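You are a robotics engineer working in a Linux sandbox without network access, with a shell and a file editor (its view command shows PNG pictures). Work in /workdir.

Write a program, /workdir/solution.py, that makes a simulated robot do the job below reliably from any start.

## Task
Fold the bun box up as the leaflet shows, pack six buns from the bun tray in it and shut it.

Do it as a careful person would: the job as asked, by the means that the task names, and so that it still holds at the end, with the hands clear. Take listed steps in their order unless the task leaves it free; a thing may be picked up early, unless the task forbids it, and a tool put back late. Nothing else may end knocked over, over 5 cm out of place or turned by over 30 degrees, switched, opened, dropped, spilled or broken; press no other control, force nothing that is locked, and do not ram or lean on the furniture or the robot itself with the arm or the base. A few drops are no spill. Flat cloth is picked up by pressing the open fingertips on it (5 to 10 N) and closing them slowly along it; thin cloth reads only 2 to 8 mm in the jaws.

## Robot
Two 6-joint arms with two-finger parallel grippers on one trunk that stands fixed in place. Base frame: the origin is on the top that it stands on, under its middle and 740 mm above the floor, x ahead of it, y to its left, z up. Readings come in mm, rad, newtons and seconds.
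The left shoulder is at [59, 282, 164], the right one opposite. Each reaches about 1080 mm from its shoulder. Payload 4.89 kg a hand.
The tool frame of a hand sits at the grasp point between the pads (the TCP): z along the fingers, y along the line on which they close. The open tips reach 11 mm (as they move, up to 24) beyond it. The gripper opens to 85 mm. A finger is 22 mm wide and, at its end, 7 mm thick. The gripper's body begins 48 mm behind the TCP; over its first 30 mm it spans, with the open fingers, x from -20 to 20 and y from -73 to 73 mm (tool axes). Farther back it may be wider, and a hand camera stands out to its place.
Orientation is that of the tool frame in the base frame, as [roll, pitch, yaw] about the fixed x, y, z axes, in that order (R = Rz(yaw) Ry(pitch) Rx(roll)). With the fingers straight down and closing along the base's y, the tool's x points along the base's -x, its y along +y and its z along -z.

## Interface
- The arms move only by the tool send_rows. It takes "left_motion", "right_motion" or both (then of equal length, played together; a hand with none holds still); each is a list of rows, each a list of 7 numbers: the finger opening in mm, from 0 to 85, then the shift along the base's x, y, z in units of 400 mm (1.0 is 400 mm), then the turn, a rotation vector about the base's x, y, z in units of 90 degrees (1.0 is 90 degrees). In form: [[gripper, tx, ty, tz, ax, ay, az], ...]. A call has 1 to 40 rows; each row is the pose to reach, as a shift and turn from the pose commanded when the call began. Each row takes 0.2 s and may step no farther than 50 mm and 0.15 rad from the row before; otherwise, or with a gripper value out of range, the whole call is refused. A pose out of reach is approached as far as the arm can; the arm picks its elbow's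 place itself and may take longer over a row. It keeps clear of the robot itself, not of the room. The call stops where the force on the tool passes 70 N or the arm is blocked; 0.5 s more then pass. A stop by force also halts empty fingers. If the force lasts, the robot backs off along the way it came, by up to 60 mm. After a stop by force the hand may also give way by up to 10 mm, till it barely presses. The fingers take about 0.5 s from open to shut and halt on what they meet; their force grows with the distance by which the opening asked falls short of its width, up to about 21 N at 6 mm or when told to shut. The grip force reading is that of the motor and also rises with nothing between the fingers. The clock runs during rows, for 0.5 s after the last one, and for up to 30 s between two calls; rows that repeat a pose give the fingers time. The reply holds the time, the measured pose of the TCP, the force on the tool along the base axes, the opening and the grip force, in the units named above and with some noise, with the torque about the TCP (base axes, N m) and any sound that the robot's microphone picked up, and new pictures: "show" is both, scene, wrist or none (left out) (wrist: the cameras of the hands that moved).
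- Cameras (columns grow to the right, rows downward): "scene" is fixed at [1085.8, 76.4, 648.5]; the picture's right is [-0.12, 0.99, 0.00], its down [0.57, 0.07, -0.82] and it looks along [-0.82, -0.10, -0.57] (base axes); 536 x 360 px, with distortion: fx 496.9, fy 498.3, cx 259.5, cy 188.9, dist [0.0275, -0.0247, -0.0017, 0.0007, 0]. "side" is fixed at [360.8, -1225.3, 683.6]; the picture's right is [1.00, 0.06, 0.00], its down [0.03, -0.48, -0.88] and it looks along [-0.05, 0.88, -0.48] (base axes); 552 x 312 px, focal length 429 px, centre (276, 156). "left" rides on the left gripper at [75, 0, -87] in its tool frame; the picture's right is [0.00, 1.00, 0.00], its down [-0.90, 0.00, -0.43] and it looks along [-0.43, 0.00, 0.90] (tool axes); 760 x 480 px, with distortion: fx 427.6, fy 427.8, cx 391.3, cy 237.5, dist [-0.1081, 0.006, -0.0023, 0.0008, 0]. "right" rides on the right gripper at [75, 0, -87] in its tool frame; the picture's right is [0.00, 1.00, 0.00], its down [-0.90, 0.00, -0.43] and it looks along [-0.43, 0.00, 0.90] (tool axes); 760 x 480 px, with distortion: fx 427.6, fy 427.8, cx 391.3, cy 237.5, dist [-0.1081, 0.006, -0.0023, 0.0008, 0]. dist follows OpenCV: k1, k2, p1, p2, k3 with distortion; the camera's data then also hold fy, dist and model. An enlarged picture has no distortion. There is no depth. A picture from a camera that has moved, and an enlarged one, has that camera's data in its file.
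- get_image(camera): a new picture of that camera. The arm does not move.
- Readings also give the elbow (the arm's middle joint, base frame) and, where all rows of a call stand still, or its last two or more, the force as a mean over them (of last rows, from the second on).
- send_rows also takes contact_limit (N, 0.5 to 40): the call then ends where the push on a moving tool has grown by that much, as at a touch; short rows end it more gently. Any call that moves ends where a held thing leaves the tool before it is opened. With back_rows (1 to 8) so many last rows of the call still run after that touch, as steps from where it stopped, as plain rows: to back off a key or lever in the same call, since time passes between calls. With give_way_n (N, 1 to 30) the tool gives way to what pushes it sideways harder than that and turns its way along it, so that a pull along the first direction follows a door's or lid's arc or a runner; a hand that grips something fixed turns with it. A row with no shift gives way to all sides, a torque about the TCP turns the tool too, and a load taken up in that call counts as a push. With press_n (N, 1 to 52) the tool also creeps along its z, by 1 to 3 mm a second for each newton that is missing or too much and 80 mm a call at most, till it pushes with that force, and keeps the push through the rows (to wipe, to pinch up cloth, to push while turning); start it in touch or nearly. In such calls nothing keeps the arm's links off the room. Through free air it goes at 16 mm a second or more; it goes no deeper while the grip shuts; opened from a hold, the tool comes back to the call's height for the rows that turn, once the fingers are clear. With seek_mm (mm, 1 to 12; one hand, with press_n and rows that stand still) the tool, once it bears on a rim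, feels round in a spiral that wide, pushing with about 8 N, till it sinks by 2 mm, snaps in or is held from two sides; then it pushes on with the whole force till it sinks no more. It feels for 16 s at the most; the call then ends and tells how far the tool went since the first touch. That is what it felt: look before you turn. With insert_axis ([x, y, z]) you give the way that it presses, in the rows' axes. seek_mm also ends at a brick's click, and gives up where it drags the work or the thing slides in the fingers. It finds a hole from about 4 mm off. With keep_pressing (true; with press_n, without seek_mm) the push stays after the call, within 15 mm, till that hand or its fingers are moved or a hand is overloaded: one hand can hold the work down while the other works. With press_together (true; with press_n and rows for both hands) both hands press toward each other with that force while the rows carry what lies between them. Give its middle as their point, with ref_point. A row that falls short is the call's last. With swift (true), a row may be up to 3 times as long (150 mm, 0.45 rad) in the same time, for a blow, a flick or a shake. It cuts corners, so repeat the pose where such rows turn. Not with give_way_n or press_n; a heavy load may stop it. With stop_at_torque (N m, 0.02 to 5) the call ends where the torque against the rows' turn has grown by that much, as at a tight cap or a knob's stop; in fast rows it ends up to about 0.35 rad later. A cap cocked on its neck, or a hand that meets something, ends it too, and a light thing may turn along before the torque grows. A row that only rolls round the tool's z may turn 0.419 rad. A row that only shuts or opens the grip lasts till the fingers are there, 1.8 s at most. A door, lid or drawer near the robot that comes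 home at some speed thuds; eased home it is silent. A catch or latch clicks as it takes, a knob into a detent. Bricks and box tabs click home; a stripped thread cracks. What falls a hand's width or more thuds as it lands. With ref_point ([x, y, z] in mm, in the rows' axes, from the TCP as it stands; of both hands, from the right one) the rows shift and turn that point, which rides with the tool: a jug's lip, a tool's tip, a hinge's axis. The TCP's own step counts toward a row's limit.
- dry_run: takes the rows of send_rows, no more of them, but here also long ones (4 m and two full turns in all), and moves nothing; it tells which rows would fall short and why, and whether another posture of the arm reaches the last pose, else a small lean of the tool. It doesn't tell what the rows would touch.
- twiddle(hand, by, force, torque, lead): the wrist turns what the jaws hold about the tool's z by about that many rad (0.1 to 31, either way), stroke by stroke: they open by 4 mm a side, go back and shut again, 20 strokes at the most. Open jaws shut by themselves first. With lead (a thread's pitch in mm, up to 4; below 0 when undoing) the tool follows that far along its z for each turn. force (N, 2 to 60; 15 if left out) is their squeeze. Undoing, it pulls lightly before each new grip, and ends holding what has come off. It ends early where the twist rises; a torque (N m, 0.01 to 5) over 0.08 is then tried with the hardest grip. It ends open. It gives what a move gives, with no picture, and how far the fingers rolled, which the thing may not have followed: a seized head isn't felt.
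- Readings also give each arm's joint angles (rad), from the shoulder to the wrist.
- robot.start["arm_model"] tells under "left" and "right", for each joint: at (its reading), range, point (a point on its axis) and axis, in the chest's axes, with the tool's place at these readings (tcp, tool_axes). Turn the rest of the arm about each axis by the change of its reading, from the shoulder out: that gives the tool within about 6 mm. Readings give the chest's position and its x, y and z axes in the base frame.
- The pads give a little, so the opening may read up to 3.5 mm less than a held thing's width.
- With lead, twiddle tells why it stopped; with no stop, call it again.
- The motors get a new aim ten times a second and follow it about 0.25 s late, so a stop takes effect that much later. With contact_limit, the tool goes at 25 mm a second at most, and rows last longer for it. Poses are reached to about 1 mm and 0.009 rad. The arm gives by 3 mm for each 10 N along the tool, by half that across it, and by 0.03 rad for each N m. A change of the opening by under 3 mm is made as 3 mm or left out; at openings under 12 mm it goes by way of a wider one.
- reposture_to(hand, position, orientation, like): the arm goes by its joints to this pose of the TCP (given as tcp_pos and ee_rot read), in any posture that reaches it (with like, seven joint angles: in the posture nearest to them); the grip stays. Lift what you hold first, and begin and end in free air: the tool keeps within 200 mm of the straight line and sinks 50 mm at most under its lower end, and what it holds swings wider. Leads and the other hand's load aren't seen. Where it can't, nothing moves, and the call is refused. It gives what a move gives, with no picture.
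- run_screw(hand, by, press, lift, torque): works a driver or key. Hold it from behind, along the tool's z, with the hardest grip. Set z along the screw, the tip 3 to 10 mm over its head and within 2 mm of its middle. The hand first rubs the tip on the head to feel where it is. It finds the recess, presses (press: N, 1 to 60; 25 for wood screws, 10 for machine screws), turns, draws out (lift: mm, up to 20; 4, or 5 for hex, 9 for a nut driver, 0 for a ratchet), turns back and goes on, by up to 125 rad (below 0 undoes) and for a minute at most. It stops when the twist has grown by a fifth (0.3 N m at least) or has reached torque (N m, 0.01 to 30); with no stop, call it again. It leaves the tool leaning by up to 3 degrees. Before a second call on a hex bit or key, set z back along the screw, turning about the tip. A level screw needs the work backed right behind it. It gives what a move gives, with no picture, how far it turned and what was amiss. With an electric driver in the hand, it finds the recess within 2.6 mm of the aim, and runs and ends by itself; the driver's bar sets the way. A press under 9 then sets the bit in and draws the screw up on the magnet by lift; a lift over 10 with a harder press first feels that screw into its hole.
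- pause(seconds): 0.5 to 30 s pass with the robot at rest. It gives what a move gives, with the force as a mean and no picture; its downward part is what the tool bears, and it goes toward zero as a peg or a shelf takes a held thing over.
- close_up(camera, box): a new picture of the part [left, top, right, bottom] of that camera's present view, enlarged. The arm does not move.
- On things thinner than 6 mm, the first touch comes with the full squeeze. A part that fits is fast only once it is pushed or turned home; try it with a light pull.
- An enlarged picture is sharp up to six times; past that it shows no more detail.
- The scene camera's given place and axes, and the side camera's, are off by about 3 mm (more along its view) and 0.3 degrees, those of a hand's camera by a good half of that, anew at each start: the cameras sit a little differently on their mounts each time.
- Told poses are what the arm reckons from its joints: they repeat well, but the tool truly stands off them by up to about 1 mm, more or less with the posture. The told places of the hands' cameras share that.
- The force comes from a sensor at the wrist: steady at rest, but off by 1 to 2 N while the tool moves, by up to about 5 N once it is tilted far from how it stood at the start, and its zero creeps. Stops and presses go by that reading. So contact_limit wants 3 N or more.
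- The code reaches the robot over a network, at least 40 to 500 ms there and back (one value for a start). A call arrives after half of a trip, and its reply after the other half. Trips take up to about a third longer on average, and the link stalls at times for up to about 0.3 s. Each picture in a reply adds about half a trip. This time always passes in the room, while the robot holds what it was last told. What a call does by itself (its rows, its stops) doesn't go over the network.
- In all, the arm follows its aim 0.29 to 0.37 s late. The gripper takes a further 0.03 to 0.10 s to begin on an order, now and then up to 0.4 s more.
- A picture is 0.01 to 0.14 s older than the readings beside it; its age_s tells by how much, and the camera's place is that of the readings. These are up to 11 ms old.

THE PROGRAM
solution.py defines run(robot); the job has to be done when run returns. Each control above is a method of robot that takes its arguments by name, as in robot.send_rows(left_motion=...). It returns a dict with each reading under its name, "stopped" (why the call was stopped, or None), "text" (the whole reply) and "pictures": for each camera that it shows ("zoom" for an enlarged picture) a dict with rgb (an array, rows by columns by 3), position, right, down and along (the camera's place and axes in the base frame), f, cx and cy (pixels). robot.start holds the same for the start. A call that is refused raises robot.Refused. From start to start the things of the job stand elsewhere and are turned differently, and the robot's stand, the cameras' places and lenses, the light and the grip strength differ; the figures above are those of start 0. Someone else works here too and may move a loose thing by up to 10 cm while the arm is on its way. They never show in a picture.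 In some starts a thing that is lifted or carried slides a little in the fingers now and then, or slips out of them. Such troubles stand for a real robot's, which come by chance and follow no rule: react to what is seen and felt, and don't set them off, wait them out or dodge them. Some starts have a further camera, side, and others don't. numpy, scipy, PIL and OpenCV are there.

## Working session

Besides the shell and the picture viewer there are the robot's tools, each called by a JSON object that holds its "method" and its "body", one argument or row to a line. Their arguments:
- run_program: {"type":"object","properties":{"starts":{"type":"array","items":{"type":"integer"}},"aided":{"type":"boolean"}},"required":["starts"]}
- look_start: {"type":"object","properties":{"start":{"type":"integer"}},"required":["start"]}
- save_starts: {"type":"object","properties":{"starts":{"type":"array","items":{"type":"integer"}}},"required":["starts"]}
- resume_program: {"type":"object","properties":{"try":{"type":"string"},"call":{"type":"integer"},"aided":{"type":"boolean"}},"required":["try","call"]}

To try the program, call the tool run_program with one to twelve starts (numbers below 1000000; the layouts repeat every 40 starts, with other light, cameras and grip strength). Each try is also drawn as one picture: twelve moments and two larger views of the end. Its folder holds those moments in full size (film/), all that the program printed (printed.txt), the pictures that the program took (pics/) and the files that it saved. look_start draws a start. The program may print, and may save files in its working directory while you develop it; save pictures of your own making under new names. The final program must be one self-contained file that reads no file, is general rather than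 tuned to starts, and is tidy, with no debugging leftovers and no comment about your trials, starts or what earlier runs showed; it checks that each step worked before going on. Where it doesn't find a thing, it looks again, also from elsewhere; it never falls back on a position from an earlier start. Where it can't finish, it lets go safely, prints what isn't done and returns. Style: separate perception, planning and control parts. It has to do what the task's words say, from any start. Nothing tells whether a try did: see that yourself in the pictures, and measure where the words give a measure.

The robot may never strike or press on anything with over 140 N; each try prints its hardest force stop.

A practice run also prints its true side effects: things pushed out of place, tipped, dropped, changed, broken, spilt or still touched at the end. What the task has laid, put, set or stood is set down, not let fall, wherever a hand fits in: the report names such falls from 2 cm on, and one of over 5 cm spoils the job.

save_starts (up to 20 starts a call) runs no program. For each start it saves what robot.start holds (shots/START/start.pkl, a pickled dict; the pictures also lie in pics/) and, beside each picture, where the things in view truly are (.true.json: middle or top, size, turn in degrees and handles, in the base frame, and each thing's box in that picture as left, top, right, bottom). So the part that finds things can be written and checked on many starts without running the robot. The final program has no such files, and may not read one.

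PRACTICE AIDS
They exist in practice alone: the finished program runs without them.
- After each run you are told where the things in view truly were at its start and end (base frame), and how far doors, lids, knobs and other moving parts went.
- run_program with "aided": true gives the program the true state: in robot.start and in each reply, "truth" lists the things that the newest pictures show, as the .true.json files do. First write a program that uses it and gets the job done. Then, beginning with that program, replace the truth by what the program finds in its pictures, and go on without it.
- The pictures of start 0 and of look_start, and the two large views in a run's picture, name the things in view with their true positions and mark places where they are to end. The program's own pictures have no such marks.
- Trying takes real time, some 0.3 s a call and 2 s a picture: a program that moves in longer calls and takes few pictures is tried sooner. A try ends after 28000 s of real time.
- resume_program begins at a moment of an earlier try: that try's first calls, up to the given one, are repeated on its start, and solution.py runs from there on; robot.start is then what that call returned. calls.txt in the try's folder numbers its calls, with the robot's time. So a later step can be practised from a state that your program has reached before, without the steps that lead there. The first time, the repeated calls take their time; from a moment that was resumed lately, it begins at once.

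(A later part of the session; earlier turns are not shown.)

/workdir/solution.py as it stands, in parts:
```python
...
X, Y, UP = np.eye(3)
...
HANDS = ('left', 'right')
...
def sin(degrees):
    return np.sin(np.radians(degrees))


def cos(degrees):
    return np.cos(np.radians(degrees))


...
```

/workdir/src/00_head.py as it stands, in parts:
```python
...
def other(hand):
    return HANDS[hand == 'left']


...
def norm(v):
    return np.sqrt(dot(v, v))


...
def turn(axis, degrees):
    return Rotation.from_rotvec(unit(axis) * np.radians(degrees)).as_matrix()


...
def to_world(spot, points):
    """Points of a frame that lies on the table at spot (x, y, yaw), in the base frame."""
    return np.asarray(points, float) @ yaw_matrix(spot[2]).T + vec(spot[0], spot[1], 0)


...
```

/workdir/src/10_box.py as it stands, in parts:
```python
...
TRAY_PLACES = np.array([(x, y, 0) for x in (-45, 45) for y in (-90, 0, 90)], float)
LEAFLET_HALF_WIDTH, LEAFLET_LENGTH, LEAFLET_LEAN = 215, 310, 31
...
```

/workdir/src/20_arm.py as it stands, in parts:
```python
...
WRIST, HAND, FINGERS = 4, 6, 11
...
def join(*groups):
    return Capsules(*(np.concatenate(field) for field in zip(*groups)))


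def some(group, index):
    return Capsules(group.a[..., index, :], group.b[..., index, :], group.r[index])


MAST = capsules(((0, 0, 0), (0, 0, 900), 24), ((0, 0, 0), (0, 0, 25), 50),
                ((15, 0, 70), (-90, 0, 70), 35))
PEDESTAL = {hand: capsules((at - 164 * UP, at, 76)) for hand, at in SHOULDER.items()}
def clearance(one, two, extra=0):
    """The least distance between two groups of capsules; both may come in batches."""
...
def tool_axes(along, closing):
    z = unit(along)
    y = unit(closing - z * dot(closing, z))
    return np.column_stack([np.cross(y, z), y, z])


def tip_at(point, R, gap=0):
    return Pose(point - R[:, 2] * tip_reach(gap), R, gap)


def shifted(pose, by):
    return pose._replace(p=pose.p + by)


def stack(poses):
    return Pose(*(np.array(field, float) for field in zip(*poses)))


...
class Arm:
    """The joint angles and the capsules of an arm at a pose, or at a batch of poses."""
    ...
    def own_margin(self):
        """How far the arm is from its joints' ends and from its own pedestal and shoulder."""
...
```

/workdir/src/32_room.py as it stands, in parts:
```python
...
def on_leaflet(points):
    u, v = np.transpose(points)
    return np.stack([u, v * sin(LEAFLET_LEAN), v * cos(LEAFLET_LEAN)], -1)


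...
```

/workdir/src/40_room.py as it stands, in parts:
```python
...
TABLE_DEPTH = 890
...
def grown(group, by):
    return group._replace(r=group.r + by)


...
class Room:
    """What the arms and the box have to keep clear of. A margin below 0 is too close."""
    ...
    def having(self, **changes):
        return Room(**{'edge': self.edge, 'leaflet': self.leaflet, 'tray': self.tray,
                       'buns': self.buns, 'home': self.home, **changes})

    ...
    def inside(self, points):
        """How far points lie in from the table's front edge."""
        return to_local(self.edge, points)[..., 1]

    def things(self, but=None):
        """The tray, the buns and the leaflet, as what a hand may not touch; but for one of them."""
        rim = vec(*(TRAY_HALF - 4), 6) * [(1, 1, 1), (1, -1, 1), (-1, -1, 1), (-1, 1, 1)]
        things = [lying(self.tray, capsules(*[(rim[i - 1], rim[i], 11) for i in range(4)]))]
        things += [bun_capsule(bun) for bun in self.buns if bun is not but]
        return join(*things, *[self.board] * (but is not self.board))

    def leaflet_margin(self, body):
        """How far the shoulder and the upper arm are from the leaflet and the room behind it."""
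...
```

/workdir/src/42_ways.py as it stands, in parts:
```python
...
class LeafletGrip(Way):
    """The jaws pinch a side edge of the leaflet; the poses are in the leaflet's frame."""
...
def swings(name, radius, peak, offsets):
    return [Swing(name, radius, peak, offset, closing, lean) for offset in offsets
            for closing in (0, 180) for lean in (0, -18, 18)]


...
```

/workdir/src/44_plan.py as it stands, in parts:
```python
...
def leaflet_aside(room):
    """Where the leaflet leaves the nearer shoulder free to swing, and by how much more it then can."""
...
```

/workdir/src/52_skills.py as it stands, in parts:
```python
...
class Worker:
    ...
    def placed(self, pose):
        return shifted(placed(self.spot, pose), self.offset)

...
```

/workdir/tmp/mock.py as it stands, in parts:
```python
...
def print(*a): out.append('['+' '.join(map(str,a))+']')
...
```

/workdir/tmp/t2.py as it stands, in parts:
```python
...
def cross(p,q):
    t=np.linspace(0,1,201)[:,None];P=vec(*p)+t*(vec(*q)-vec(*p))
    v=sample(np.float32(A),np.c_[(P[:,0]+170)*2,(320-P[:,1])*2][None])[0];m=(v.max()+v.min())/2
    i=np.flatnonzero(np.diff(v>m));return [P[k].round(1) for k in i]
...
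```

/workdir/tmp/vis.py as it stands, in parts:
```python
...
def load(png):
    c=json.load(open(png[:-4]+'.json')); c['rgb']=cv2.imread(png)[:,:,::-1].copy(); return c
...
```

```bash
cd /workdir && cat src/50_arms.py src/52_skills.py dev/trace.py tmp/mock.py; cat tmp/all.sh mkd sum lg
```

```text
# ---------------------------------------------------------------- control: the arms

MOST_ROWS, MOST_TURN = 40, 0.14


def rotation_between(one, two):
    return Rotation.from_matrix(two.R @ one.R.T).as_rotvec()


def as_rows(start, poses):
    return [[float(number) for number in (pose.gap, *(pose.p - start.p) / 400,
                                          *rotation_between(start, pose) * 2 / np.pi)]
            for pose in poses]


def spaced(start, poses, step):
    """The poses, with more between them where they lie farther apart than a row may go."""
    rows = []
    for pose in poses:
        shift, rotation = pose.p - start.p, rotation_between(start, pose)
        count = max(1, int(np.ceil(max(norm(shift) / step, norm(rotation) / MOST_TURN) - 1e-6)))
        rows += [Pose(start.p + shift * part, Rotation.from_rotvec(rotation * part).as_matrix()
                      @ start.R, pose.gap) for part in np.arange(1, count + 1) / count]
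        start = pose
    return rows


class Arms:
    """Moves the hands by poses in the base frame, and reads the robot's senses."""

    def __init__(self, robot):
        self.robot, self.reply, self.heard = robot, robot.start, ''
        self.aim = {hand: self.measured(hand) for hand in HANDS}

    def measured(self, hand):
        return Pose(vec(*self.reply[f'{hand}_tcp_pos']),
                    Rotation.from_euler('xyz', self.reply[f'{hand}_ee_rot']).as_matrix(),
                    float(np.clip(self.reply[f'{hand}_finger_gap'], 0, 85)))

    def force(self, hand):
        return vec(*self.reply[f'{hand}_force'])

    def holds(self, hand):
        """Whether the open jaws squeeze something."""
        return self.reply[f'{hand}_finger_force'] > 0.6

    def settle(self, hand):
        """Counts the next move from where the hand is, which makes up for what it is off."""
        self.aim[hand] = self.measured(hand)._replace(gap=self.aim[hand].gap)

    def call(self, hand, rows, options):
        """Sends as many of the rows as go in one call. Gives the rest, and why it stopped."""
        aim = self.aim[hand]
        motion = as_rows(aim, itertools.takewhile(
            lambda row: norm(rotation_between(aim, row)) < 2.6, rows[:MOST_ROWS]))
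        try:
            self.reply = self.robot.send_rows(**{f'{hand}_motion': motion}, **options)
        except self.robot.Refused as refusal:
            raise Trouble(f'a move was refused: {refusal}') from refusal
        self.heard += ' '.join(re.findall('heard:(.*)', self.reply['text']))
        stopped = self.reply['stopped'] or 'out of reach' * ('out of reach' in self.reply['text'])
        row = re.search(r'row (\d+)', stopped)
        done = int(row[1]) if row else len(motion)
        self.aim[hand] = rows[done - 1]
        if stopped or 'press_n' in options:
            self.settle(hand)
        return rows[done - bool(stopped):], stopped

    def move(self, hand, poses, step=45, holding=False, **options):
        """Moves through the poses. With a contact_limit, tells whether the hand met something."""
        for _ in range(12):
            poses, stopped = self.call(hand, spaced(self.aim[hand], poses, step), options)
            if 'as much as was asked' in stopped:
                return True
            if stopped and (holding or 'left the tool' not in stopped):
                break
            if not poses:
                return False
        raise (Blocked if stopped == 'out of reach' else Trouble)(f'the {hand} hand: {stopped}')

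    def try_out(self, hand, poses):
        """Makes sure, without moving, that the hand can go through the poses."""
        rows = spaced(self.aim[hand], poses, 20)
        rows = [rows[int(i)] for i in np.linspace(0, len(rows) - 1, min(len(rows), MOST_ROWS))]
        if 'fall short' in self.robot.dry_run(**{f'{hand}_motion': as_rows(self.aim[hand], rows)})['text']:
            raise Blocked(f'the {hand} hand would not get through')

    def fly(self, hand, poses, step=45, holding=False):
        """A move that ends in free air."""
        self.move(hand, poses, step, holding)
        self.settle(hand)

    def lower(self, hand, pose, holding=False):
        """Goes over a pose, and down to it more slowly."""
        over = pose._replace(p=vec(*pose.p[:2], max(self.aim[hand].p[2], pose.p[2] + 12)))
        near = spaced(over, [shifted(pose, 12 * UP)], 28)
        self.fly(hand, [over, *near, *spaced(near[-1], [pose], 6)], holding=holding)

    def ease_down(self, hand, pose, last):
        """Goes down to a pose, feeling its way over the last stretch. Tells whether it met something."""
        self.lower(hand, shifted(pose, last * UP))
        return self.move(hand, [pose], last / 12, contact_limit=3)

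    def lift(self, hand, height, holding=False):
        """Goes straight up, slowly at first."""
        pose = self.aim[hand]
        self.fly(hand, [shifted(pose, 6 * UP), shifted(pose, 16 * UP),
                        hover(shifted(pose, 16 * UP), height)], 35, holding)

    def grip(self, hand, gap):
        """Sets the jaws' opening and gives what they then measure."""
        self.move(hand, [self.aim[hand]._replace(gap=gap)] * 3)
        return self.measured(hand).gap

    def press(self, hand, force, **options):
        """Presses straight down."""
        before = self.force(hand)[2]
        for _ in range(3):
            self.move(hand, [self.aim[hand]] * 5, press_n=force, insert_axis=[0, 0, -1], **options)
            if self.force(hand)[2] - before > 0.6 * force:
                return
        raise Trouble(f'the {hand} hand finds nothing to press on')

    def wait(self, seconds):
        self.reply = self.robot.pause(seconds=seconds)

    def views(self, cameras=(*HANDS, 'scene')):
        bodies = {hand: Arm(hand, self.measured(hand)).body for hand in HANDS}
        views = []
        for camera in cameras:
            blockers = join(MAST, *PEDESTAL.values(), *(
                some(body, np.r_[:WRIST, HAND + 3:FINGERS + 2]) if hand == camera else body
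                for hand, body in bodies.items()))
            picture = self.robot.get_image(camera=camera)['pictures'][camera]
            views.append(View(picture, blockers, 1.5 if camera in HANDS else 4))
        return views
# ---------------------------------------------------------------- control: working the card

BUN_GRIP = 46  # the jaws' opening that holds a bun without denting it
SET_TIME = 10  # seconds for which a crease is held past its place, so that it stays


class Worker:
    """One hand at the box. It takes poses in the box frame, put right by what it has felt."""

    def __init__(self, arms, hand, spot):
        self.arms, self.hand, self.spot, self.offset = arms, hand, spot, np.zeros(3)

    def placed(self, pose):
        return shifted(placed(self.spot, pose), self.offset)

    def move(self, poses, step, **options):
        return self.arms.move(self.hand, [self.placed(pose) for pose in poses], step, **options)

    def lower(self, pose):
        self.arms.lower(self.hand, self.placed(pose))

    def try_out(self, way):
        self.arms.try_out(self.hand, [self.placed(Pose(*pose)) for pose in zip(*way.poses)])

    def leave(self, way):
        self.arms.lift(self.hand, way.poses.p[0, 2])

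    def outward(self, way):
        return yaw_matrix(self.spot[2]) @ way.out

    def feel_edge(self, way):
        """Feels for the table, which is not there where the card overhangs, and for the card's edge.

        Tells whether the card lies on the table.
        """
        touch = way.at(0, way.radius)
        self.lower(way.start)
        on_table = self.move([shifted(touch, 8 * way.out + 2.5 * DOWN)], 1.2, contact_limit=3)
        self.offset[2] = self.arms.aim[self.hand].p[2] - touch.p[2]
        if self.offset[2] > 2.3:
            raise Trouble('the finger came down on the card')
        if self.move([shifted(touch, -8 * way.out)], 1.5, contact_limit=4):
            self.offset += ((self.arms.aim[self.hand].p - self.placed(touch).p)
                            @ self.outward(way) * self.outward(way))
        return on_table

    def bear_on_edge(self, way):
        """Brings the side of the fingertip against the card's edge, reaching a little below it.

        An edge that lies on the table is first eased off it; the crease keeps it there.
        """
        if self.feel_edge(way):
            eased = [way.at(angle, way.radius - 3) for angle in (0, 0, 0, 1, 2, 3, 3.5, 3.5)]
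            self.move(eased + [way.at(angle, way.radius + 3) for angle in (3.5, 3.5, 0, 0)], 2)
        self.move([way.at(0, way.radius - 3)] * 3, 2)

    def hold(self, way, force):
        if isinstance(way, Pinch):
            self.pinch(way)
        else:
            self.lower(way.above)
            self.arms.press(self.hand, force, keep_pressing=True)

    def pinch(self, way):
        self.lower(way.down)
        if not 0.5 < self.arms.grip(self.hand, 0) < 14:
            raise Trouble('the jaws did not get the wall')

    def let_go(self, way):
        if isinstance(way, Pinch):
            self.arms.grip(self.hand, way.down.gap)
        self.leave(way)

    def take_edge(self, way):
        """Goes along the leaflet's face until the jaws are round its edge, and shuts them."""
        if self.move([way.down], 5, contact_limit=4):
            self.leave_edge(way)
            raise Trouble('a finger met the leaflet')
        if not 0.3 < self.arms.grip(self.hand, 0) < 14:
            self.leave_edge(way)
            raise Trouble('the jaws did not get the leaflet')

    def leave_edge(self, way):
        self.arms.grip(self.hand, way.down.gap)
        self.move([rows_of(way.poses, 0)], 20)

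    def swing(self, way):
        """Folds a flat panel up and past its place, from where it springs back."""
        self.bear_on_edge(way)
        angles = np.r_[0, 2, 5, 9, 14:way.peak:23j, way.peak]
        self.move([way.at(angle, way.radius - 3 - min(angle, 30) / 30) for angle in angles], 6)
        if way.peak > 120:
            self.arms.wait(SET_TIME)
        back = [way.at(angle, way.radius - 3) for angle in np.linspace(way.peak, 100, 6)]
        self.move(back + [way.at(100, way.radius + 10)], 12)

    def turn_ear(self, way):
        self.lower(way.at(way.BEHIND))
        self.move([way.at(angle) for angle in np.r_[way.BEHIND:way.PEAK:29j, way.PEAK]], 9)
        self.arms.wait(SET_TIME)
        self.move([way.at(angle) for angle in np.r_[way.PEAK:way.CLEAR:7j, way.CLEAR]], 15)

    def lock_front(self, way):
        """Raises the front wall, rolls its top over the ears and pushes the tabs into their slots."""
        self.bear_on_edge(way)
        self.move([way.raised(angle) for angle in np.r_[0, 1.5, 3, 5, 7:45:10j]], 9)
        self.offset[2] = 0
        self.move([way.raised(angle) for angle in np.r_[50:90:9j, 90]]
                  + [way.rolled_over(angle) for angle in np.r_[8:80:11j, 80]], 12)
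        self.move([way.rolled_over(80, gap) for gap in (12, 22, 32, 42, 46, 46)], 45)
        self.move([way.tucked(*place) for place in way.TUCK], 4)
        self.arms.heard = ''
        self.snap_in(way)
        self.arms.grip(self.hand, 25)
        self.arms.lift(self.hand, 95)
        self.lower(way.jaws(-70.5, -70.5, 59))
        self.arms.press(self.hand, 20)
        if 'click' not in self.arms.heard:
            raise Trouble('the front wall did not lock')

    def snap_in(self, way):
        """The tabs scrape over the floor: the arm helps the jaws until the two walls lie together."""
        self.move([way.jaws(-76.5, -52, 5)] * 2 + [way.jaws(-76, -58, 5, 0)] * 4, 4)
        for push in (18, 26, 34):
            if self.arms.measured(self.hand).gap < 11.5:
                break
            rows = [shifted(self.arms.aim[self.hand], rise * UP) for rise in np.linspace(0, 2.5, 10)]
            self.arms.move(self.hand, rows, press_n=push, insert_axis=list(self.outward(way)))
        self.move([way.jaws(-78.5, -62.5, 6, 0)] * 3, 4)

    def raise_back(self, way):
        """Takes the lid and the back wall up by the flap, and lets them spring back."""
        self.lower(way.start)
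        self.move([way.at(3, way.radius)], 6)
        angles = np.r_[3, 4, 6:way.peak:27j, way.peak]
        self.move([way.at(angle, way.radius - angle / 25) for angle in angles], 15)
        self.arms.wait(SET_TIME)
        self.move([way.at(angle, way.radius - 4) for angle in np.r_[105:52:14j]]
                  + [way.at(52, way.radius + 25)], 20)

    def lay_lid(self, way):
        """Lays the lid over until its flap hangs just before the front wall."""
        self.lower(way.start)
        self.move([way.laying(angle) for angle in np.r_[way.lid:160:37j, 160]], 10)

    def back_up(self, stop, worker, way):
        """Pushes the box a little ahead, so that the other hand knows just where it is."""
        self.lower(stop.at(45))
        self.move([stop.at(5)], 12)
        for ahead in (stop.AHEAD / 2, stop.AHEAD):
            self.move([stop.at(-ahead)] * 2, 3)
            pushed = self.arms.measured(self.hand).p - self.placed(stop.at(0)).p
            forward = yaw_matrix(self.spot[2]) @ Y
            worker.offset = pushed @ forward * forward
            worker.move([way.laying(160)], 3)

    def tuck_flap(self, way):
        """Draws the flap in behind the front wall; farther, if its edge comes down on the wall."""
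        free = self.arms.force(self.hand)[2]
        for farther in (0, 2.5, 5, 8):
            self.move([way.before(y + farther, z) for y, z in way.DRAW_IN[2 * (farther > 0):]], 2)
            if self.arms.force(self.hand)[2] - free < 9:
                return
            self.move([way.before(-63 + farther, 77)], 3)
        raise Trouble('the flap does not go in')

    def press_lid(self, way):
        """Presses the lid down until its creases have set."""
        self.move([way.before(*place) for place in way.PRESS], 2)
        self.arms.wait(SET_TIME)
        self.move([way.before(way.PRESS[-1][0], 65)], 3)


# ======== development tracing
import time, builtins, pickle, traceback
_t0 = time.time(); _DRY = 1
_log = open('log.txt', 'w')
_N = {'calls': 0, 'clock': 0, 'job': None, 'truth': {}, 'looks': 0, 'pics': []}
def print(*a): builtins.print(f"[{_N['calls']}|{_N['clock']:.0f}|{time.time()-_t0:.0f}]", *a, file=_log, flush=True)
np.set_printoptions(precision=1, suppress=True, linewidth=250)
class _Robot:
    def __init__(s, robot): s.r = robot; s.start = robot.start; s.Refused = robot.Refused
    def __getattr__(s, name):
        def call(**k):
            _N['calls'] += name != 'dry_run' or _DRY
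            r = getattr(s.r, name)(**k); _N['clock'] = r.get('clock', _N['clock'])
            for t in r.get('truth', []): _N['truth'][t['name'] if t['name'] != 'bun' else ('bun', len(_N['truth']))] = t
            if name == 'dry_run' and 'short' in r['text']: print('DRY', r['text'][:250])
            if name == 'get_image': _N['pics'].append((k['camera'], r['pictures'][k['camera']]))
            if name == 'send_rows':
                h = 'left' if 'left_motion' in k else 'right'
                extra = [l for l in r['text'].split('\n') if l and not l.startswith(('left_', 'right_', 'chest', 'clock', 'left joints', 'right joints', 'stopped', 'stops so'))]
                who = [f.name for f in traceback.extract_stack()[:-1] if f.name not in ('call', 'move', 'fly', '<lambda>', 'run', '<module>', 'w')][-2:]
                p = vec(*r[h+'_tcp_pos']); j = _N['job']
                loc = to_local(j.spot, p) if j and j.spot is not None else p
                print('  ', '/'.join(who), h[0], len(k[h+'_motion']), loc, 'F', r[h+'_force'], 'O', r[other(h)+'_force'], 'g', r[h+'_finger_gap'], r[h+'_finger_force'], (r['stopped'] or '').replace('the force on the tool changed by as much as was asked', 'TOUCH').split(';')[0], ' | '.join(extra)[:250])
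            return r
        return call
def _wrap(owner, name, before=None, after=None):
    f = getattr(owner, name) if not isinstance(owner, dict) else owner[name]
    def w(*a, **k):
        if before: before(*a, **k)
        t = time.time(); r = f(*a, **k)
        if after: after(r, time.time()-t, *a, **k)
        return r
    owner.__setitem__(name, w) if isinstance(owner, dict) else setattr(owner, name, w)
def _short(n): return n[8:].replace('left', 'l').replace('right', 'r').replace(' lid ', ' ').replace('front ear', 'fe').replace('back ear', 'be')
def _views0(arms, *a): _N['truth'] = {}; _N['pics'] = []
def _views1(r, t, arms, *a):
    j = _N['job']; _N['looks'] += 1
    pics = {c: {**p, 'rgb': cv2.imencode('.png', p['rgb'])[1]} for c, p in _N['pics']}
    pickle.dump(dict(pics=pics, poses={h: tuple(arms.measured(h)) for h in HANDS}, truth=list(_N['truth'].values()), spot=j.spot, folds=j.folds, packed=j.packed, call=_N['calls']), open(f"look{_N['looks']:03d}.pkl", 'wb'))
_wrap(Arms, 'views', _views0, _views1)
def _fit(f, t, views, spot, folds, *a):
    b = _N['truth'].get('bun box'); e = ''
    if b: d = f.spot - (*b['centre'][:2], b['yaw']); d[2] = wrap(d[2]); e = f"ERR {d} tilt {b['tilt']}"
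    print(f"look{_N['looks']} fit", f.spot, f'share {f.share:.2f} sd {f.error:.1f}', e, f'{t:.1f}s', {_short(n): t['now'] for n, t in _N['truth'].items() if 'now' in t and n.startswith('bun box') and abs(t['now']) > .5})
_wrap(globals(), 'fit_box', None, _fit)
_wrap(globals(), 'shows_rather', None, lambda r, t, *a: print(f'rather {r:.2f}'))
def _plan(r, t, *a):
    c, m = r; lean = lambda w: round(float(np.degrees(np.arccos(min(1, -w.poses.R[1][2, 2])))))
    print('PLAN', c.step.name, c.hand, f'cost {c.cost:.0f} lean {lean(c.work)}', c.hold and (c.hold.poses.p[1], lean(c.hold)), [(x.hand, type(x.grip).__name__, x.grip.lean, x.path[-1]) for x in m], f'{t:.0f}s')
_wrap(globals(), 'plan_step', None, _plan)
def _state(j, *a):
    r = j.room; L = lambda v: np.round(v, 1).tolist()
    print('STATE', repr(dict(call=_N['calls'], spot=L(j.spot), folds=j.folds, done=j.done, packed=j.packed, room=[L(r.edge), L(r.leaflet), L(r.tray), L(r.buns)])))
for _n in ('fold', 'pack', 'shut'): _wrap(Job, _n, _state)
def _init(r, t, j, robot):
    _N['job'] = j
    S = globals().get('RESUME')
    if S:
        S = min(S, key=lambda s: norm(vec(*s['tcp']) - robot.start['left_tcp_pos'])) if isinstance(S, list) else S
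        _N['calls'] = S['call']; j.spot = vec(*S['spot']); j.folds, j.done, j.packed = S['folds'], S['done'], S['packed']
        j.room = Room(*(vec(*v) for v in S['room'][:3]), [vec(*v) for v in S['room'][3]])
_wrap(Job, '__init__', None, _init)
_run = run
def run(robot):
    try: _run(_Robot(robot))
    except Exception: print(traceback.format_exc())
    print('END')
import sys,glob,pickle,time,traceback
for f in sorted(glob.glob('/workdir/src/*.py')): exec(compile(open(f).read(),f,'exec'),globals())
np.set_printoptions(precision=0,suppress=True,linewidth=200)
W=pickle.load(open('/workdir/tmp/worlds.pkl','rb'))
class Mock:
    class Refused(Exception): pass
    def __init__(s,n):
        s.r=dict(pickle.load(open(f'/workdir/shots/{n}/start.pkl','rb')));s.start=dict(s.r);s.rows=0;s.calls=0;s.worst=[];s.job=None
    def pose(s,h): return Pose(vec(*s.r[h+'_tcp_pos']),Rotation.from_euler('xyz',s.r[h+'_ee_rot']).as_matrix(),max(0,s.r[h+'_finger_gap']))
    def send_rows(s,**k):
        h='left' if 'left_motion' in k else 'right';M=np.array(k[h+'_motion']);p=s.pose(h);s.rows+=len(M);s.calls+=1
        assert len(M)<=40
        P=Pose(p.p+M[:,1:4]*400,Rotation.from_rotvec(M[:,4:]*np.pi/2).as_matrix()@p.R,M[:,0])
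        a=Arm(h,P);o=arm_clearance(a.body,Arm(other(h),s.pose(other(h))).body).min()
        m=s.job.room.arm_margin(a,capsules(((0,0,-99),(0,0,-99),1))).min()
        if min(o,m)<-3: s.worst.append(f"{'/'.join([f.name for f in traceback.extract_stack()[:-1] if f.name not in ('call','move','fly')][-2:])}:{h[0]}:{o:.0f},{m:.0f}")
        s.r={**s.r,h+'_tcp_pos':P.p[-1],h+'_ee_rot':Rotation.from_matrix(P.R[-1]).as_euler('xyz'),h+'_finger_gap':M[-1,0],'text':'heard: click','stopped':None}
        return s.r
    def pause(s,seconds): s.rows+=seconds*5;return s.r
def survey(j):
    j.spot=vec(*w['box']);j.room=Room(w['edge'],w['leaflet'],w['tray'],list(to_world(w['tray'],TRAY_PLACES)));j.arms.robot.job=j
Job.survey=survey
Job.find_box=lambda j,*a,**k:([],None)
Job.find_leaflet=lambda j,near:None
Job.fit=lambda j,*a:Fit(j.spot,j.folds,1,1)
shows_rather=lambda *a:1
find_buns=lambda *a:list(job.room.buns)+[to_world(job.spot,Pack.PLACES[i]*(1,1,0)) for i in job.filled]
Arms.views=lambda *a:[]
Arms.holds=lambda *a:True
Worker.feel_edge=lambda w,way:w.lower(way.start)
Worker.snap_in=lambda w,way:setattr(w.arms,'heard','click')
Mock.dry_run=lambda s,**k:{'text':''}
Arms.force=lambda *a:np.zeros(3)
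Arms.press=lambda *a,**k:None
_g=Arms.grip
Arms.grip=lambda a,h,g:max(_g(a,h,g),3)
_sl=Job.slide_leaflet
def sl(j,goal): out.append(f'L{norm(goal[:2]-j.room.leaflet[:2]):.0f}');_sl(j,goal)
Job.slide_leaflet=sl
MOST_TRIES=2
def short(n): return ''.join(w[0] for w in n.split())+(n[-3] if 'wing' in n else n[1] if ' ' not in n else '')
_p=plan_step
def plan_step(*a):
    c,ms=_p(*a)
    for m in ms: out.append(f">{m.hand[0]}{'t' if m.grip.lean else ''}({m.path[-1][0]:.0f},{m.path[-1][1]:.0f},{wrap(m.path[-1][2]):.0f})")
    out.append(f"{short(c.step.name)}{c.hand[0].upper()}");return c,ms
import builtins
def print(*a): out.append('['+' '.join(map(str,a))+']')
if __name__=='__main__':
  for n in map(int,sys.argv[1:]):
    w=W[n];R=Mock(n);out=[];t=time.time();job=Job(R)
    try: job.work();job.tidy_up()
    except Trouble as e: out.append('FAIL '+str(e))
    except Exception: out.append(traceback.format_exc())
    builtins.print(n,' '.join(out),f'| {R.calls} calls {R.rows/5+R.calls*.8:.0f}s sim, {time.time()-t:.0f}s cpu',R.worst,flush=True)
export OMP_NUM_THREADS=1 OPENBLAS_NUM_THREADS=1
cd /workdir; S=$1; shift; A=();B=(); i=0
for n in ${@:-$(seq 0 39)}; do if ((i++%2)); then B+=($n); else A+=($n); fi; done
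python3 $S ${A[@]} > tmp/o0.txt 2>&1 & python3 $S ${B[@]} > tmp/o1.txt 2>&1; wait; cat tmp/o0.txt tmp/o1.txt | sort -s -n -k1,1
#!/bin/bash
# dev build; optional: ./mkd TRY CALL  -> resume state from that try's log
cd /workdir; cat src/*.py dev/trace.py > solution.py
if [ -n "$1" ]; then echo "RESUME = $(grep -h "STATE {'call': $2," runs/$1/log.txt | head -1 | sed 's/.*STATE //')" >> solution.py; tail -1 solution.py | cut -c1-150; fi
python3 -m py_compile solution.py
#!/usr/bin/env python3
"""./sum RUN : digest of each start's log"""
import sys,glob,re,itertools
for d in sorted(glob.glob(f'/workdir/runs/{sys.argv[1]}_*')):
    L=open(d+'/log.txt').read().split('\n');out=[]
    for l in L:
        m=re.match(r'\[(\d+)\|(\d+)\|(\d+)\] (.*)',l);c,t=(m[1],m[4]) if m else ('',l)
        if t.startswith('PLAN'):
            n=re.match(r'PLAN (.*) (left|right) cost',t);k=len(re.findall(r"\('(?:left|right)'",t))
            out.append((c,'>'*k+''.join(w[0] for w in n[1].split())+(n[1][-3] if 'wing' in n[1] else n[1][1] if ' ' not in n[1] else '')+'-'+n[2][0]))
        elif re.match('Trying|Not done|DRY|.*Error|  File',t): out.append((c,'\n  !'+t.replace('Trying again: ','').replace('the ','')[:110]+f' @{c}\n '))
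    s=' '.join(f'{n}' if '!' in n else f'{n}@{c}' for c,n in out)
    if len(sys.argv)<3 and s.count('!')>4: s='!'.join(s.split('!')[:5])+f'... {s.count("!")} troubles'
    print('==',d.split('/')[-1],L[-2][:25],s)
#!/usr/bin/env python3
"""./lg RUN_startN FROM TO : log lines of these calls"""
import sys,re
a,b=int(sys.argv[2]),int(sys.argv[3])
for l in open(f'/workdir/runs/{sys.argv[1]}/log.txt'):
    m=re.match(r'\[(\d+)\|(\d+)\|(\d+)\] +(.*)',l)
    if m and a<=int(m[1])<=b and 'STATE' not in l and (len(sys.argv)<5 or re.search(sys.argv[4],l)):
        t=re.sub(r' +',' ',m[4]).replace(', ',',').replace('[ ','[').replace(' ]',']').replace("'",'')
        t=re.sub(r'stopped in row (\d+) \(\w+ hand\)',r'r\1',t);t=re.sub(r' O \[[^]]*\]',lambda o:'' if max(map(lambda x:abs(float(x)),o[0][4:-1].split(',')))<3 else ' O'+str([round(float(x)) for x in o[0][4:-1].split(',')]).replace(' ',''),t)
        print(m[1],re.sub(r'^\w+/','',t)[:230])
```

```bash
cd /workdir && cat > tmp/lg1.py <<'E'
import sys,glob,pickle
for f in sorted(glob.glob('/workdir/src/*.py')): exec(compile(open(f).read(),f,'exec'),globals())
np.set_printoptions(precision=0,suppress=True,linewidth=200)
W=pickle.load(open('/workdir/tmp/worlds.pkl','rb'))
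def parts(self,arm,things):
    body = arm.body
    depth = np.maximum(self.inside(body.a), self.inside(body.b)) + body.r
    height = (np.minimum(body.a[..., 2], body.b[..., 2]) - body.r)[..., WRIST:FINGERS]
    fixed = join(grown(MAST, 10), grown(PEDESTAL[other(arm.hand)], 20))
    low, high = self.swings[arm.hand]
    return dict(swing=8 * np.minimum(arm.swing - low, high - arm.swing) + 10, own=arm.own_margin() - 6, wall=TABLE_DEPTH - 15 - depth.max(-1), h=height.min(-1),
       lf=self.leaflet_margin(body), fixed=clearance(some(body, slice(2, None)), fixed), board=clearance(some(body, slice(2, HAND)), self.board), things=clearance(some(body, slice(HAND, None)), things))
for n in map(int,sys.argv[1:]):
    w=W[n];room=Room(w['edge'],w['leaflet'],w['tray'],list(to_world(w['tray'],TRAY_PLACES)))
    goal,gain=leaflet_aside(room);there=room.having(leaflet=goal);things=room.things(room.board)
    print(n,'leaflet',w['leaflet'],'goal',goal,gain,room.swings,'edge',w['edge'])
    opts=[]
    for hand, side, height, slant, flip in itertools.product(HANDS, (-1, 1), (120,170, 220, 265), (15,30, 42, 54,66), (1, -1)):
        grip = LeafletGrip(side, height, slant, flip)
        ps=[parts(each,Arm(hand, placed(each.leaflet, grip.poses)),things) for each in (room,there)]
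        m={k:min(p[k].min() for p in ps) for k in ps[0]}
        opts.append((min(m.values()),hand,side,height,slant,flip,{k:round(float(v)) for k,v in m.items() if v<15}))
    for hand in HANDS:
      for side in (-1,1):
        for o in sorted([o for o in opts if o[1]==hand and o[2]==side],key=lambda o:-o[0])[:2]: print('   ',o[1:])
E
python3 tmp/lg1.py 0 5 34
```

```text
0 leaflet [-87.  93.  46.] goal [-178.    0.   46.] 84.00000000000001 {'left': (np.float64(-3.5844726950915224), np.float64(102.42913358211095)), 'right': (np.float64(-153.46756014247237), np.float64(144.91733378725593))} edge [ 309. -309.   45.]
    ('left', -1, 120, 15, 1, {'swing': -958, 'own': -21, 'wall': -31, 'lf': -93, 'board': -96})
    ('left', -1, 120, 15, -1, {'swing': -958, 'own': -21, 'wall': -31, 'lf': -93, 'board': -96})
    ('left', 1, 120, 15, 1, {'swing': -92, 'own': -129, 'wall': -140, 'lf': -7})
    ('left', 1, 120, 15, -1, {'swing': -92, 'own': -129, 'wall': -140, 'lf': -7})
    ('right', -1, 220, 54, 1, {'swing': -12, 'own': -2, 'wall': -15})
    ('right', -1, 220, 54, -1, {'swing': -12, 'own': -2, 'wall': -15})
    ('right', 1, 120, 66, -1, {'own': -21, 'wall': -24, 'fixed': -69})
    ('right', 1, 265, 54, 1, {'own': -21, 'wall': -46, 'fixed': -74})
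5 leaflet [-197.  139.   40.] goal [-259.   88.   40.] 47.0520328375639 {'left': (np.float64(-40.53243985752763), np.float64(116.42913358211096)), 'right': (np.float64(-153.46756014247237), np.float64(144.91733378725593))} edge [ 272. -272.   45.]
    ('left', -1, 120, 15, 1, {'swing': -750, 'own': -21, 'lf': -51, 'board': -96})
    ('left', -1, 120, 15, -1, {'swing': -750, 'own': -21, 'lf': -51, 'board': -96})
    ('left', 1, 265, 54, 1, {'swing': -626, 'own': -42, 'wall': -64})
    ('left', 1, 265, 54, -1, {'swing': -626, 'own': -42, 'wall': -64})
    ('right', -1, 170, 30, 1, {'swing': -29, 'own': -21, 'wall': -28})
    ('right', -1, 170, 30, -1, {'swing': -29, 'own': -21, 'wall': -28})
    ('right', 1, 265, 54, 1, {'own': -21, 'wall': -64, 'fixed': -72})
    ('right', 1, 265, 54, -1, {'own': -21, 'wall': -64, 'fixed': -72})
34 leaflet [-185.  146.   55.] goal [-231.   80.   55.] 24.0 {'left': (np.float64(-63.58447269509153), np.float64(116.42913358211096)), 'right': (np.float64(-153.46756014247237), np.float64(144.91733378725593))} edge [ 273. -273.   45.]
    ('left', -1, 120, 15, 1, {'swing': -491, 'own': -21, 'lf': -46, 'board': -83})
    ('left', -1, 120, 15, -1, {'swing': -491, 'own': -21, 'lf': -46, 'board': -83})
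    ('left', 1, 265, 15, 1, {'swing': -520, 'own': -29, 'wall': -62})
    ('left', 1, 265, 15, -1, {'swing': -520, 'own': -29, 'wall': -62})
    ('right', -1, 120, 66, 1, {'swing': 5, 'own': -8, 'wall': -5})
    ('right', -1, 120, 66, -1, {'swing': 5, 'own': -8, 'wall': -5})
    ('right', 1, 220, 30, 1, {'own': -21, 'wall': -82, 'fixed': -85})
    ('right', 1, 220, 30, -1, {'own': -21, 'wall': -82, 'fixed': -85})
```

View /workdir/start0/pics/000_scene.png

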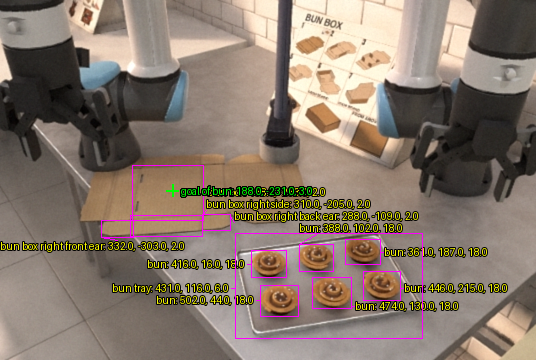

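```bash
cd /workdir && cat > tmp/lg2.py <<'E'
exec(open('/workdir/tmp/lg1.py').read().split('for n in map')[0])
class G:
    def __init__(s,u,slant,mis,flip):
        T=turn(X,mis)
        along = T@on_leaflet([(sin(slant), -cos(slant))])[0]
        R = tool_axes(along, flip * T@np.cross(X, on_leaflet([(0, 1)])[0]))
        s.down = tip_at(on_leaflet([(u, LEAFLET_LENGTH-22)])[0], R)._replace(gap=50)
        s.poses = stack([shifted(s.down, 75*UP), s.down])
for n in map(int,sys.argv[1:]):
    w=W[n];room=Room(w['edge'],w['leaflet'],w['tray'],list(to_world(w['tray'],TRAY_PLACES)))
    goal,gain=leaflet_aside(room);there=room.having(leaflet=goal);things=room.things(room.board)
    print(n,'leaflet',w['leaflet'],'shift',round(norm(goal[:2]-room.leaflet[:2])),round(gain),'top depth',room.inside(to_world(room.leaflet,on_leaflet([(-215,310),(215,310)]))))
    for mis in (0,10,20,31):
      opts=[]
      for hand, u, slant, flip in itertools.product(HANDS, range(-180,181,45), (-60,-45,-30,0,30,45,60), (1, -1)):
        grip = G(u,slant,mis,flip)
        ps=[parts(each,Arm(hand, placed(each.leaflet, grip.poses)),things) for each in (room,there)]
        m={k:min(p[k].min() for p in ps) for k in ps[0]}
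        opts.append((min(m.values()),hand,u,slant,flip,{k:round(float(v)) for k,v in m.items() if v<20}))
      o=max(opts,key=lambda o:o[0]);print('   ',mis,round(float(o[0])),o[1:])
      if o[0]>10: break
E
python3 tmp/lg2.py 0 1 5 7 11 12 16 24 34 38 3 4 19 23 31
```

```text
0 leaflet [-87.  93.  46.] shift 130 84 top depth [722. 726.]
    0 23 ('right', 0, 45, 1, {})
1 leaflet [-105.  106.   44.] shift 130 76 top depth [699. 692.]
    0 30 ('right', 90, 45, 1, {})
5 leaflet [-197.  139.   40.] shift 80 47 top depth [802. 760.]
    0 -20 ('right', 180, 60, 1, {'wall': -20})
    10 2 ('right', 180, 60, 1, {'wall': 2})
    20 24 ('right', 180, 60, 1, {})
7 leaflet [-139.  103.   34.] shift 105 82 top depth [812. 730.]
    0 -27 ('right', 180, 60, 1, {'wall': -27, 'fixed': -1})
    10 -5 ('right', 180, 60, 1, {'wall': -5, 'fixed': -4})
    20 9 ('right', 135, 60, 1, {'wall': 9, 'fixed': 17})
    31 26 ('right', 90, 60, 1, {})
11 leaflet [-176.  123.   48.] shift 80 44 top depth [806. 832.]
    0 -19 ('right', -180, 60, 1, {'swing': -2, 'own': 8, 'wall': -19})
    10 -4 ('right', -135, 60, 1, {'own': 11, 'wall': -4})
    20 2 ('right', -135, 60, 1, {'own': 11, 'wall': 2})
    31 10 ('right', -180, 30, 1, {'own': 15, 'wall': 10})
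12 leaflet [-178.  112.   46.] shift 80 50 top depth [802. 802.]
    0 -27 ('right', -180, -60, 1, {'own': -21, 'wall': -27, 'fixed': -12})
    10 -5 ('right', -90, 60, 1, {'own': 14, 'wall': -5})
    20 6 ('right', -135, 60, 1, {'own': 11, 'wall': 6})
    31 14 ('right', 0, 60, 1, {'wall': 14})
16 leaflet [-177.  169.   42.] shift 105 40 top depth [806. 780.]
    0 -27 ('right', -180, -60, 1, {'own': -21, 'wall': -21, 'fixed': -27})
    10 -7 ('right', 180, 60, 1, {'wall': -7, 'fixed': 16, 'board': 13})
    20 11 ('right', 180, 60, 1, {'wall': 13, 'fixed': 11, 'board': 18})
24 leaflet [-120.   96.   40.] shift 105 82 top depth [775. 730.]
    0 0 ('right', 135, 60, 1, {'wall': 0})
    10 20 ('right', 135, 60, 1, {'fixed': 20})
34 leaflet [-185.  146.   55.] shift 80 24 top depth [740. 815.]
    0 20 ('right', 0, 60, 1, {})
38 leaflet [-123.  108.   40.] shift 105 76 top depth [778. 740.]
    0 1 ('right', 180, 60, 1, {'wall': 1, 'fixed': 1, 'board': 5})
    10 19 ('right', 135, 60, 1, {'wall': 19, 'board': 19})
3 leaflet [-189.  173.   46.] shift 80 30 top depth [794. 805.]
    0 -15 ('right', -135, 60, 1, {'own': -3, 'wall': -15})
    10 7 ('right', -135, 60, 1, {'own': 14, 'wall': 7})
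    20 14 ('right', -135, 60, 1, {'own': 14, 'wall': 14})
4 leaflet [-151.  130.   62.] shift 80 28 top depth [722. 848.]
    0 22 ('right', 0, 45, -1, {})
19 leaflet [-173.  139.   54.] shift 80 32 top depth [780. 851.]
    0 13 ('right', -90, 60, -1, {'own': 14, 'wall': 13})
23 leaflet [-115.  140.   66.] shift 80 36 top depth [694. 845.]
    0 28 ('right', 45, 45, -1, {})
31 leaflet [-179.  179.   54.] shift 80 20 top depth [826. 893.]
    0 -19 ('right', -180, 60, -1, {'swing': 10, 'own': 9, 'wall': -19})
    10 -15 ('right', -180, 60, 1, {'swing': 9, 'own': 9, 'wall': -15})
    20 -10 ('right', -180, 60, 1, {'swing': 9, 'own': 9, 'wall': -10})
    31 -2 ('right', -180, 60, 1, {'swing': 9, 'own': 9, 'wall': -2})
```

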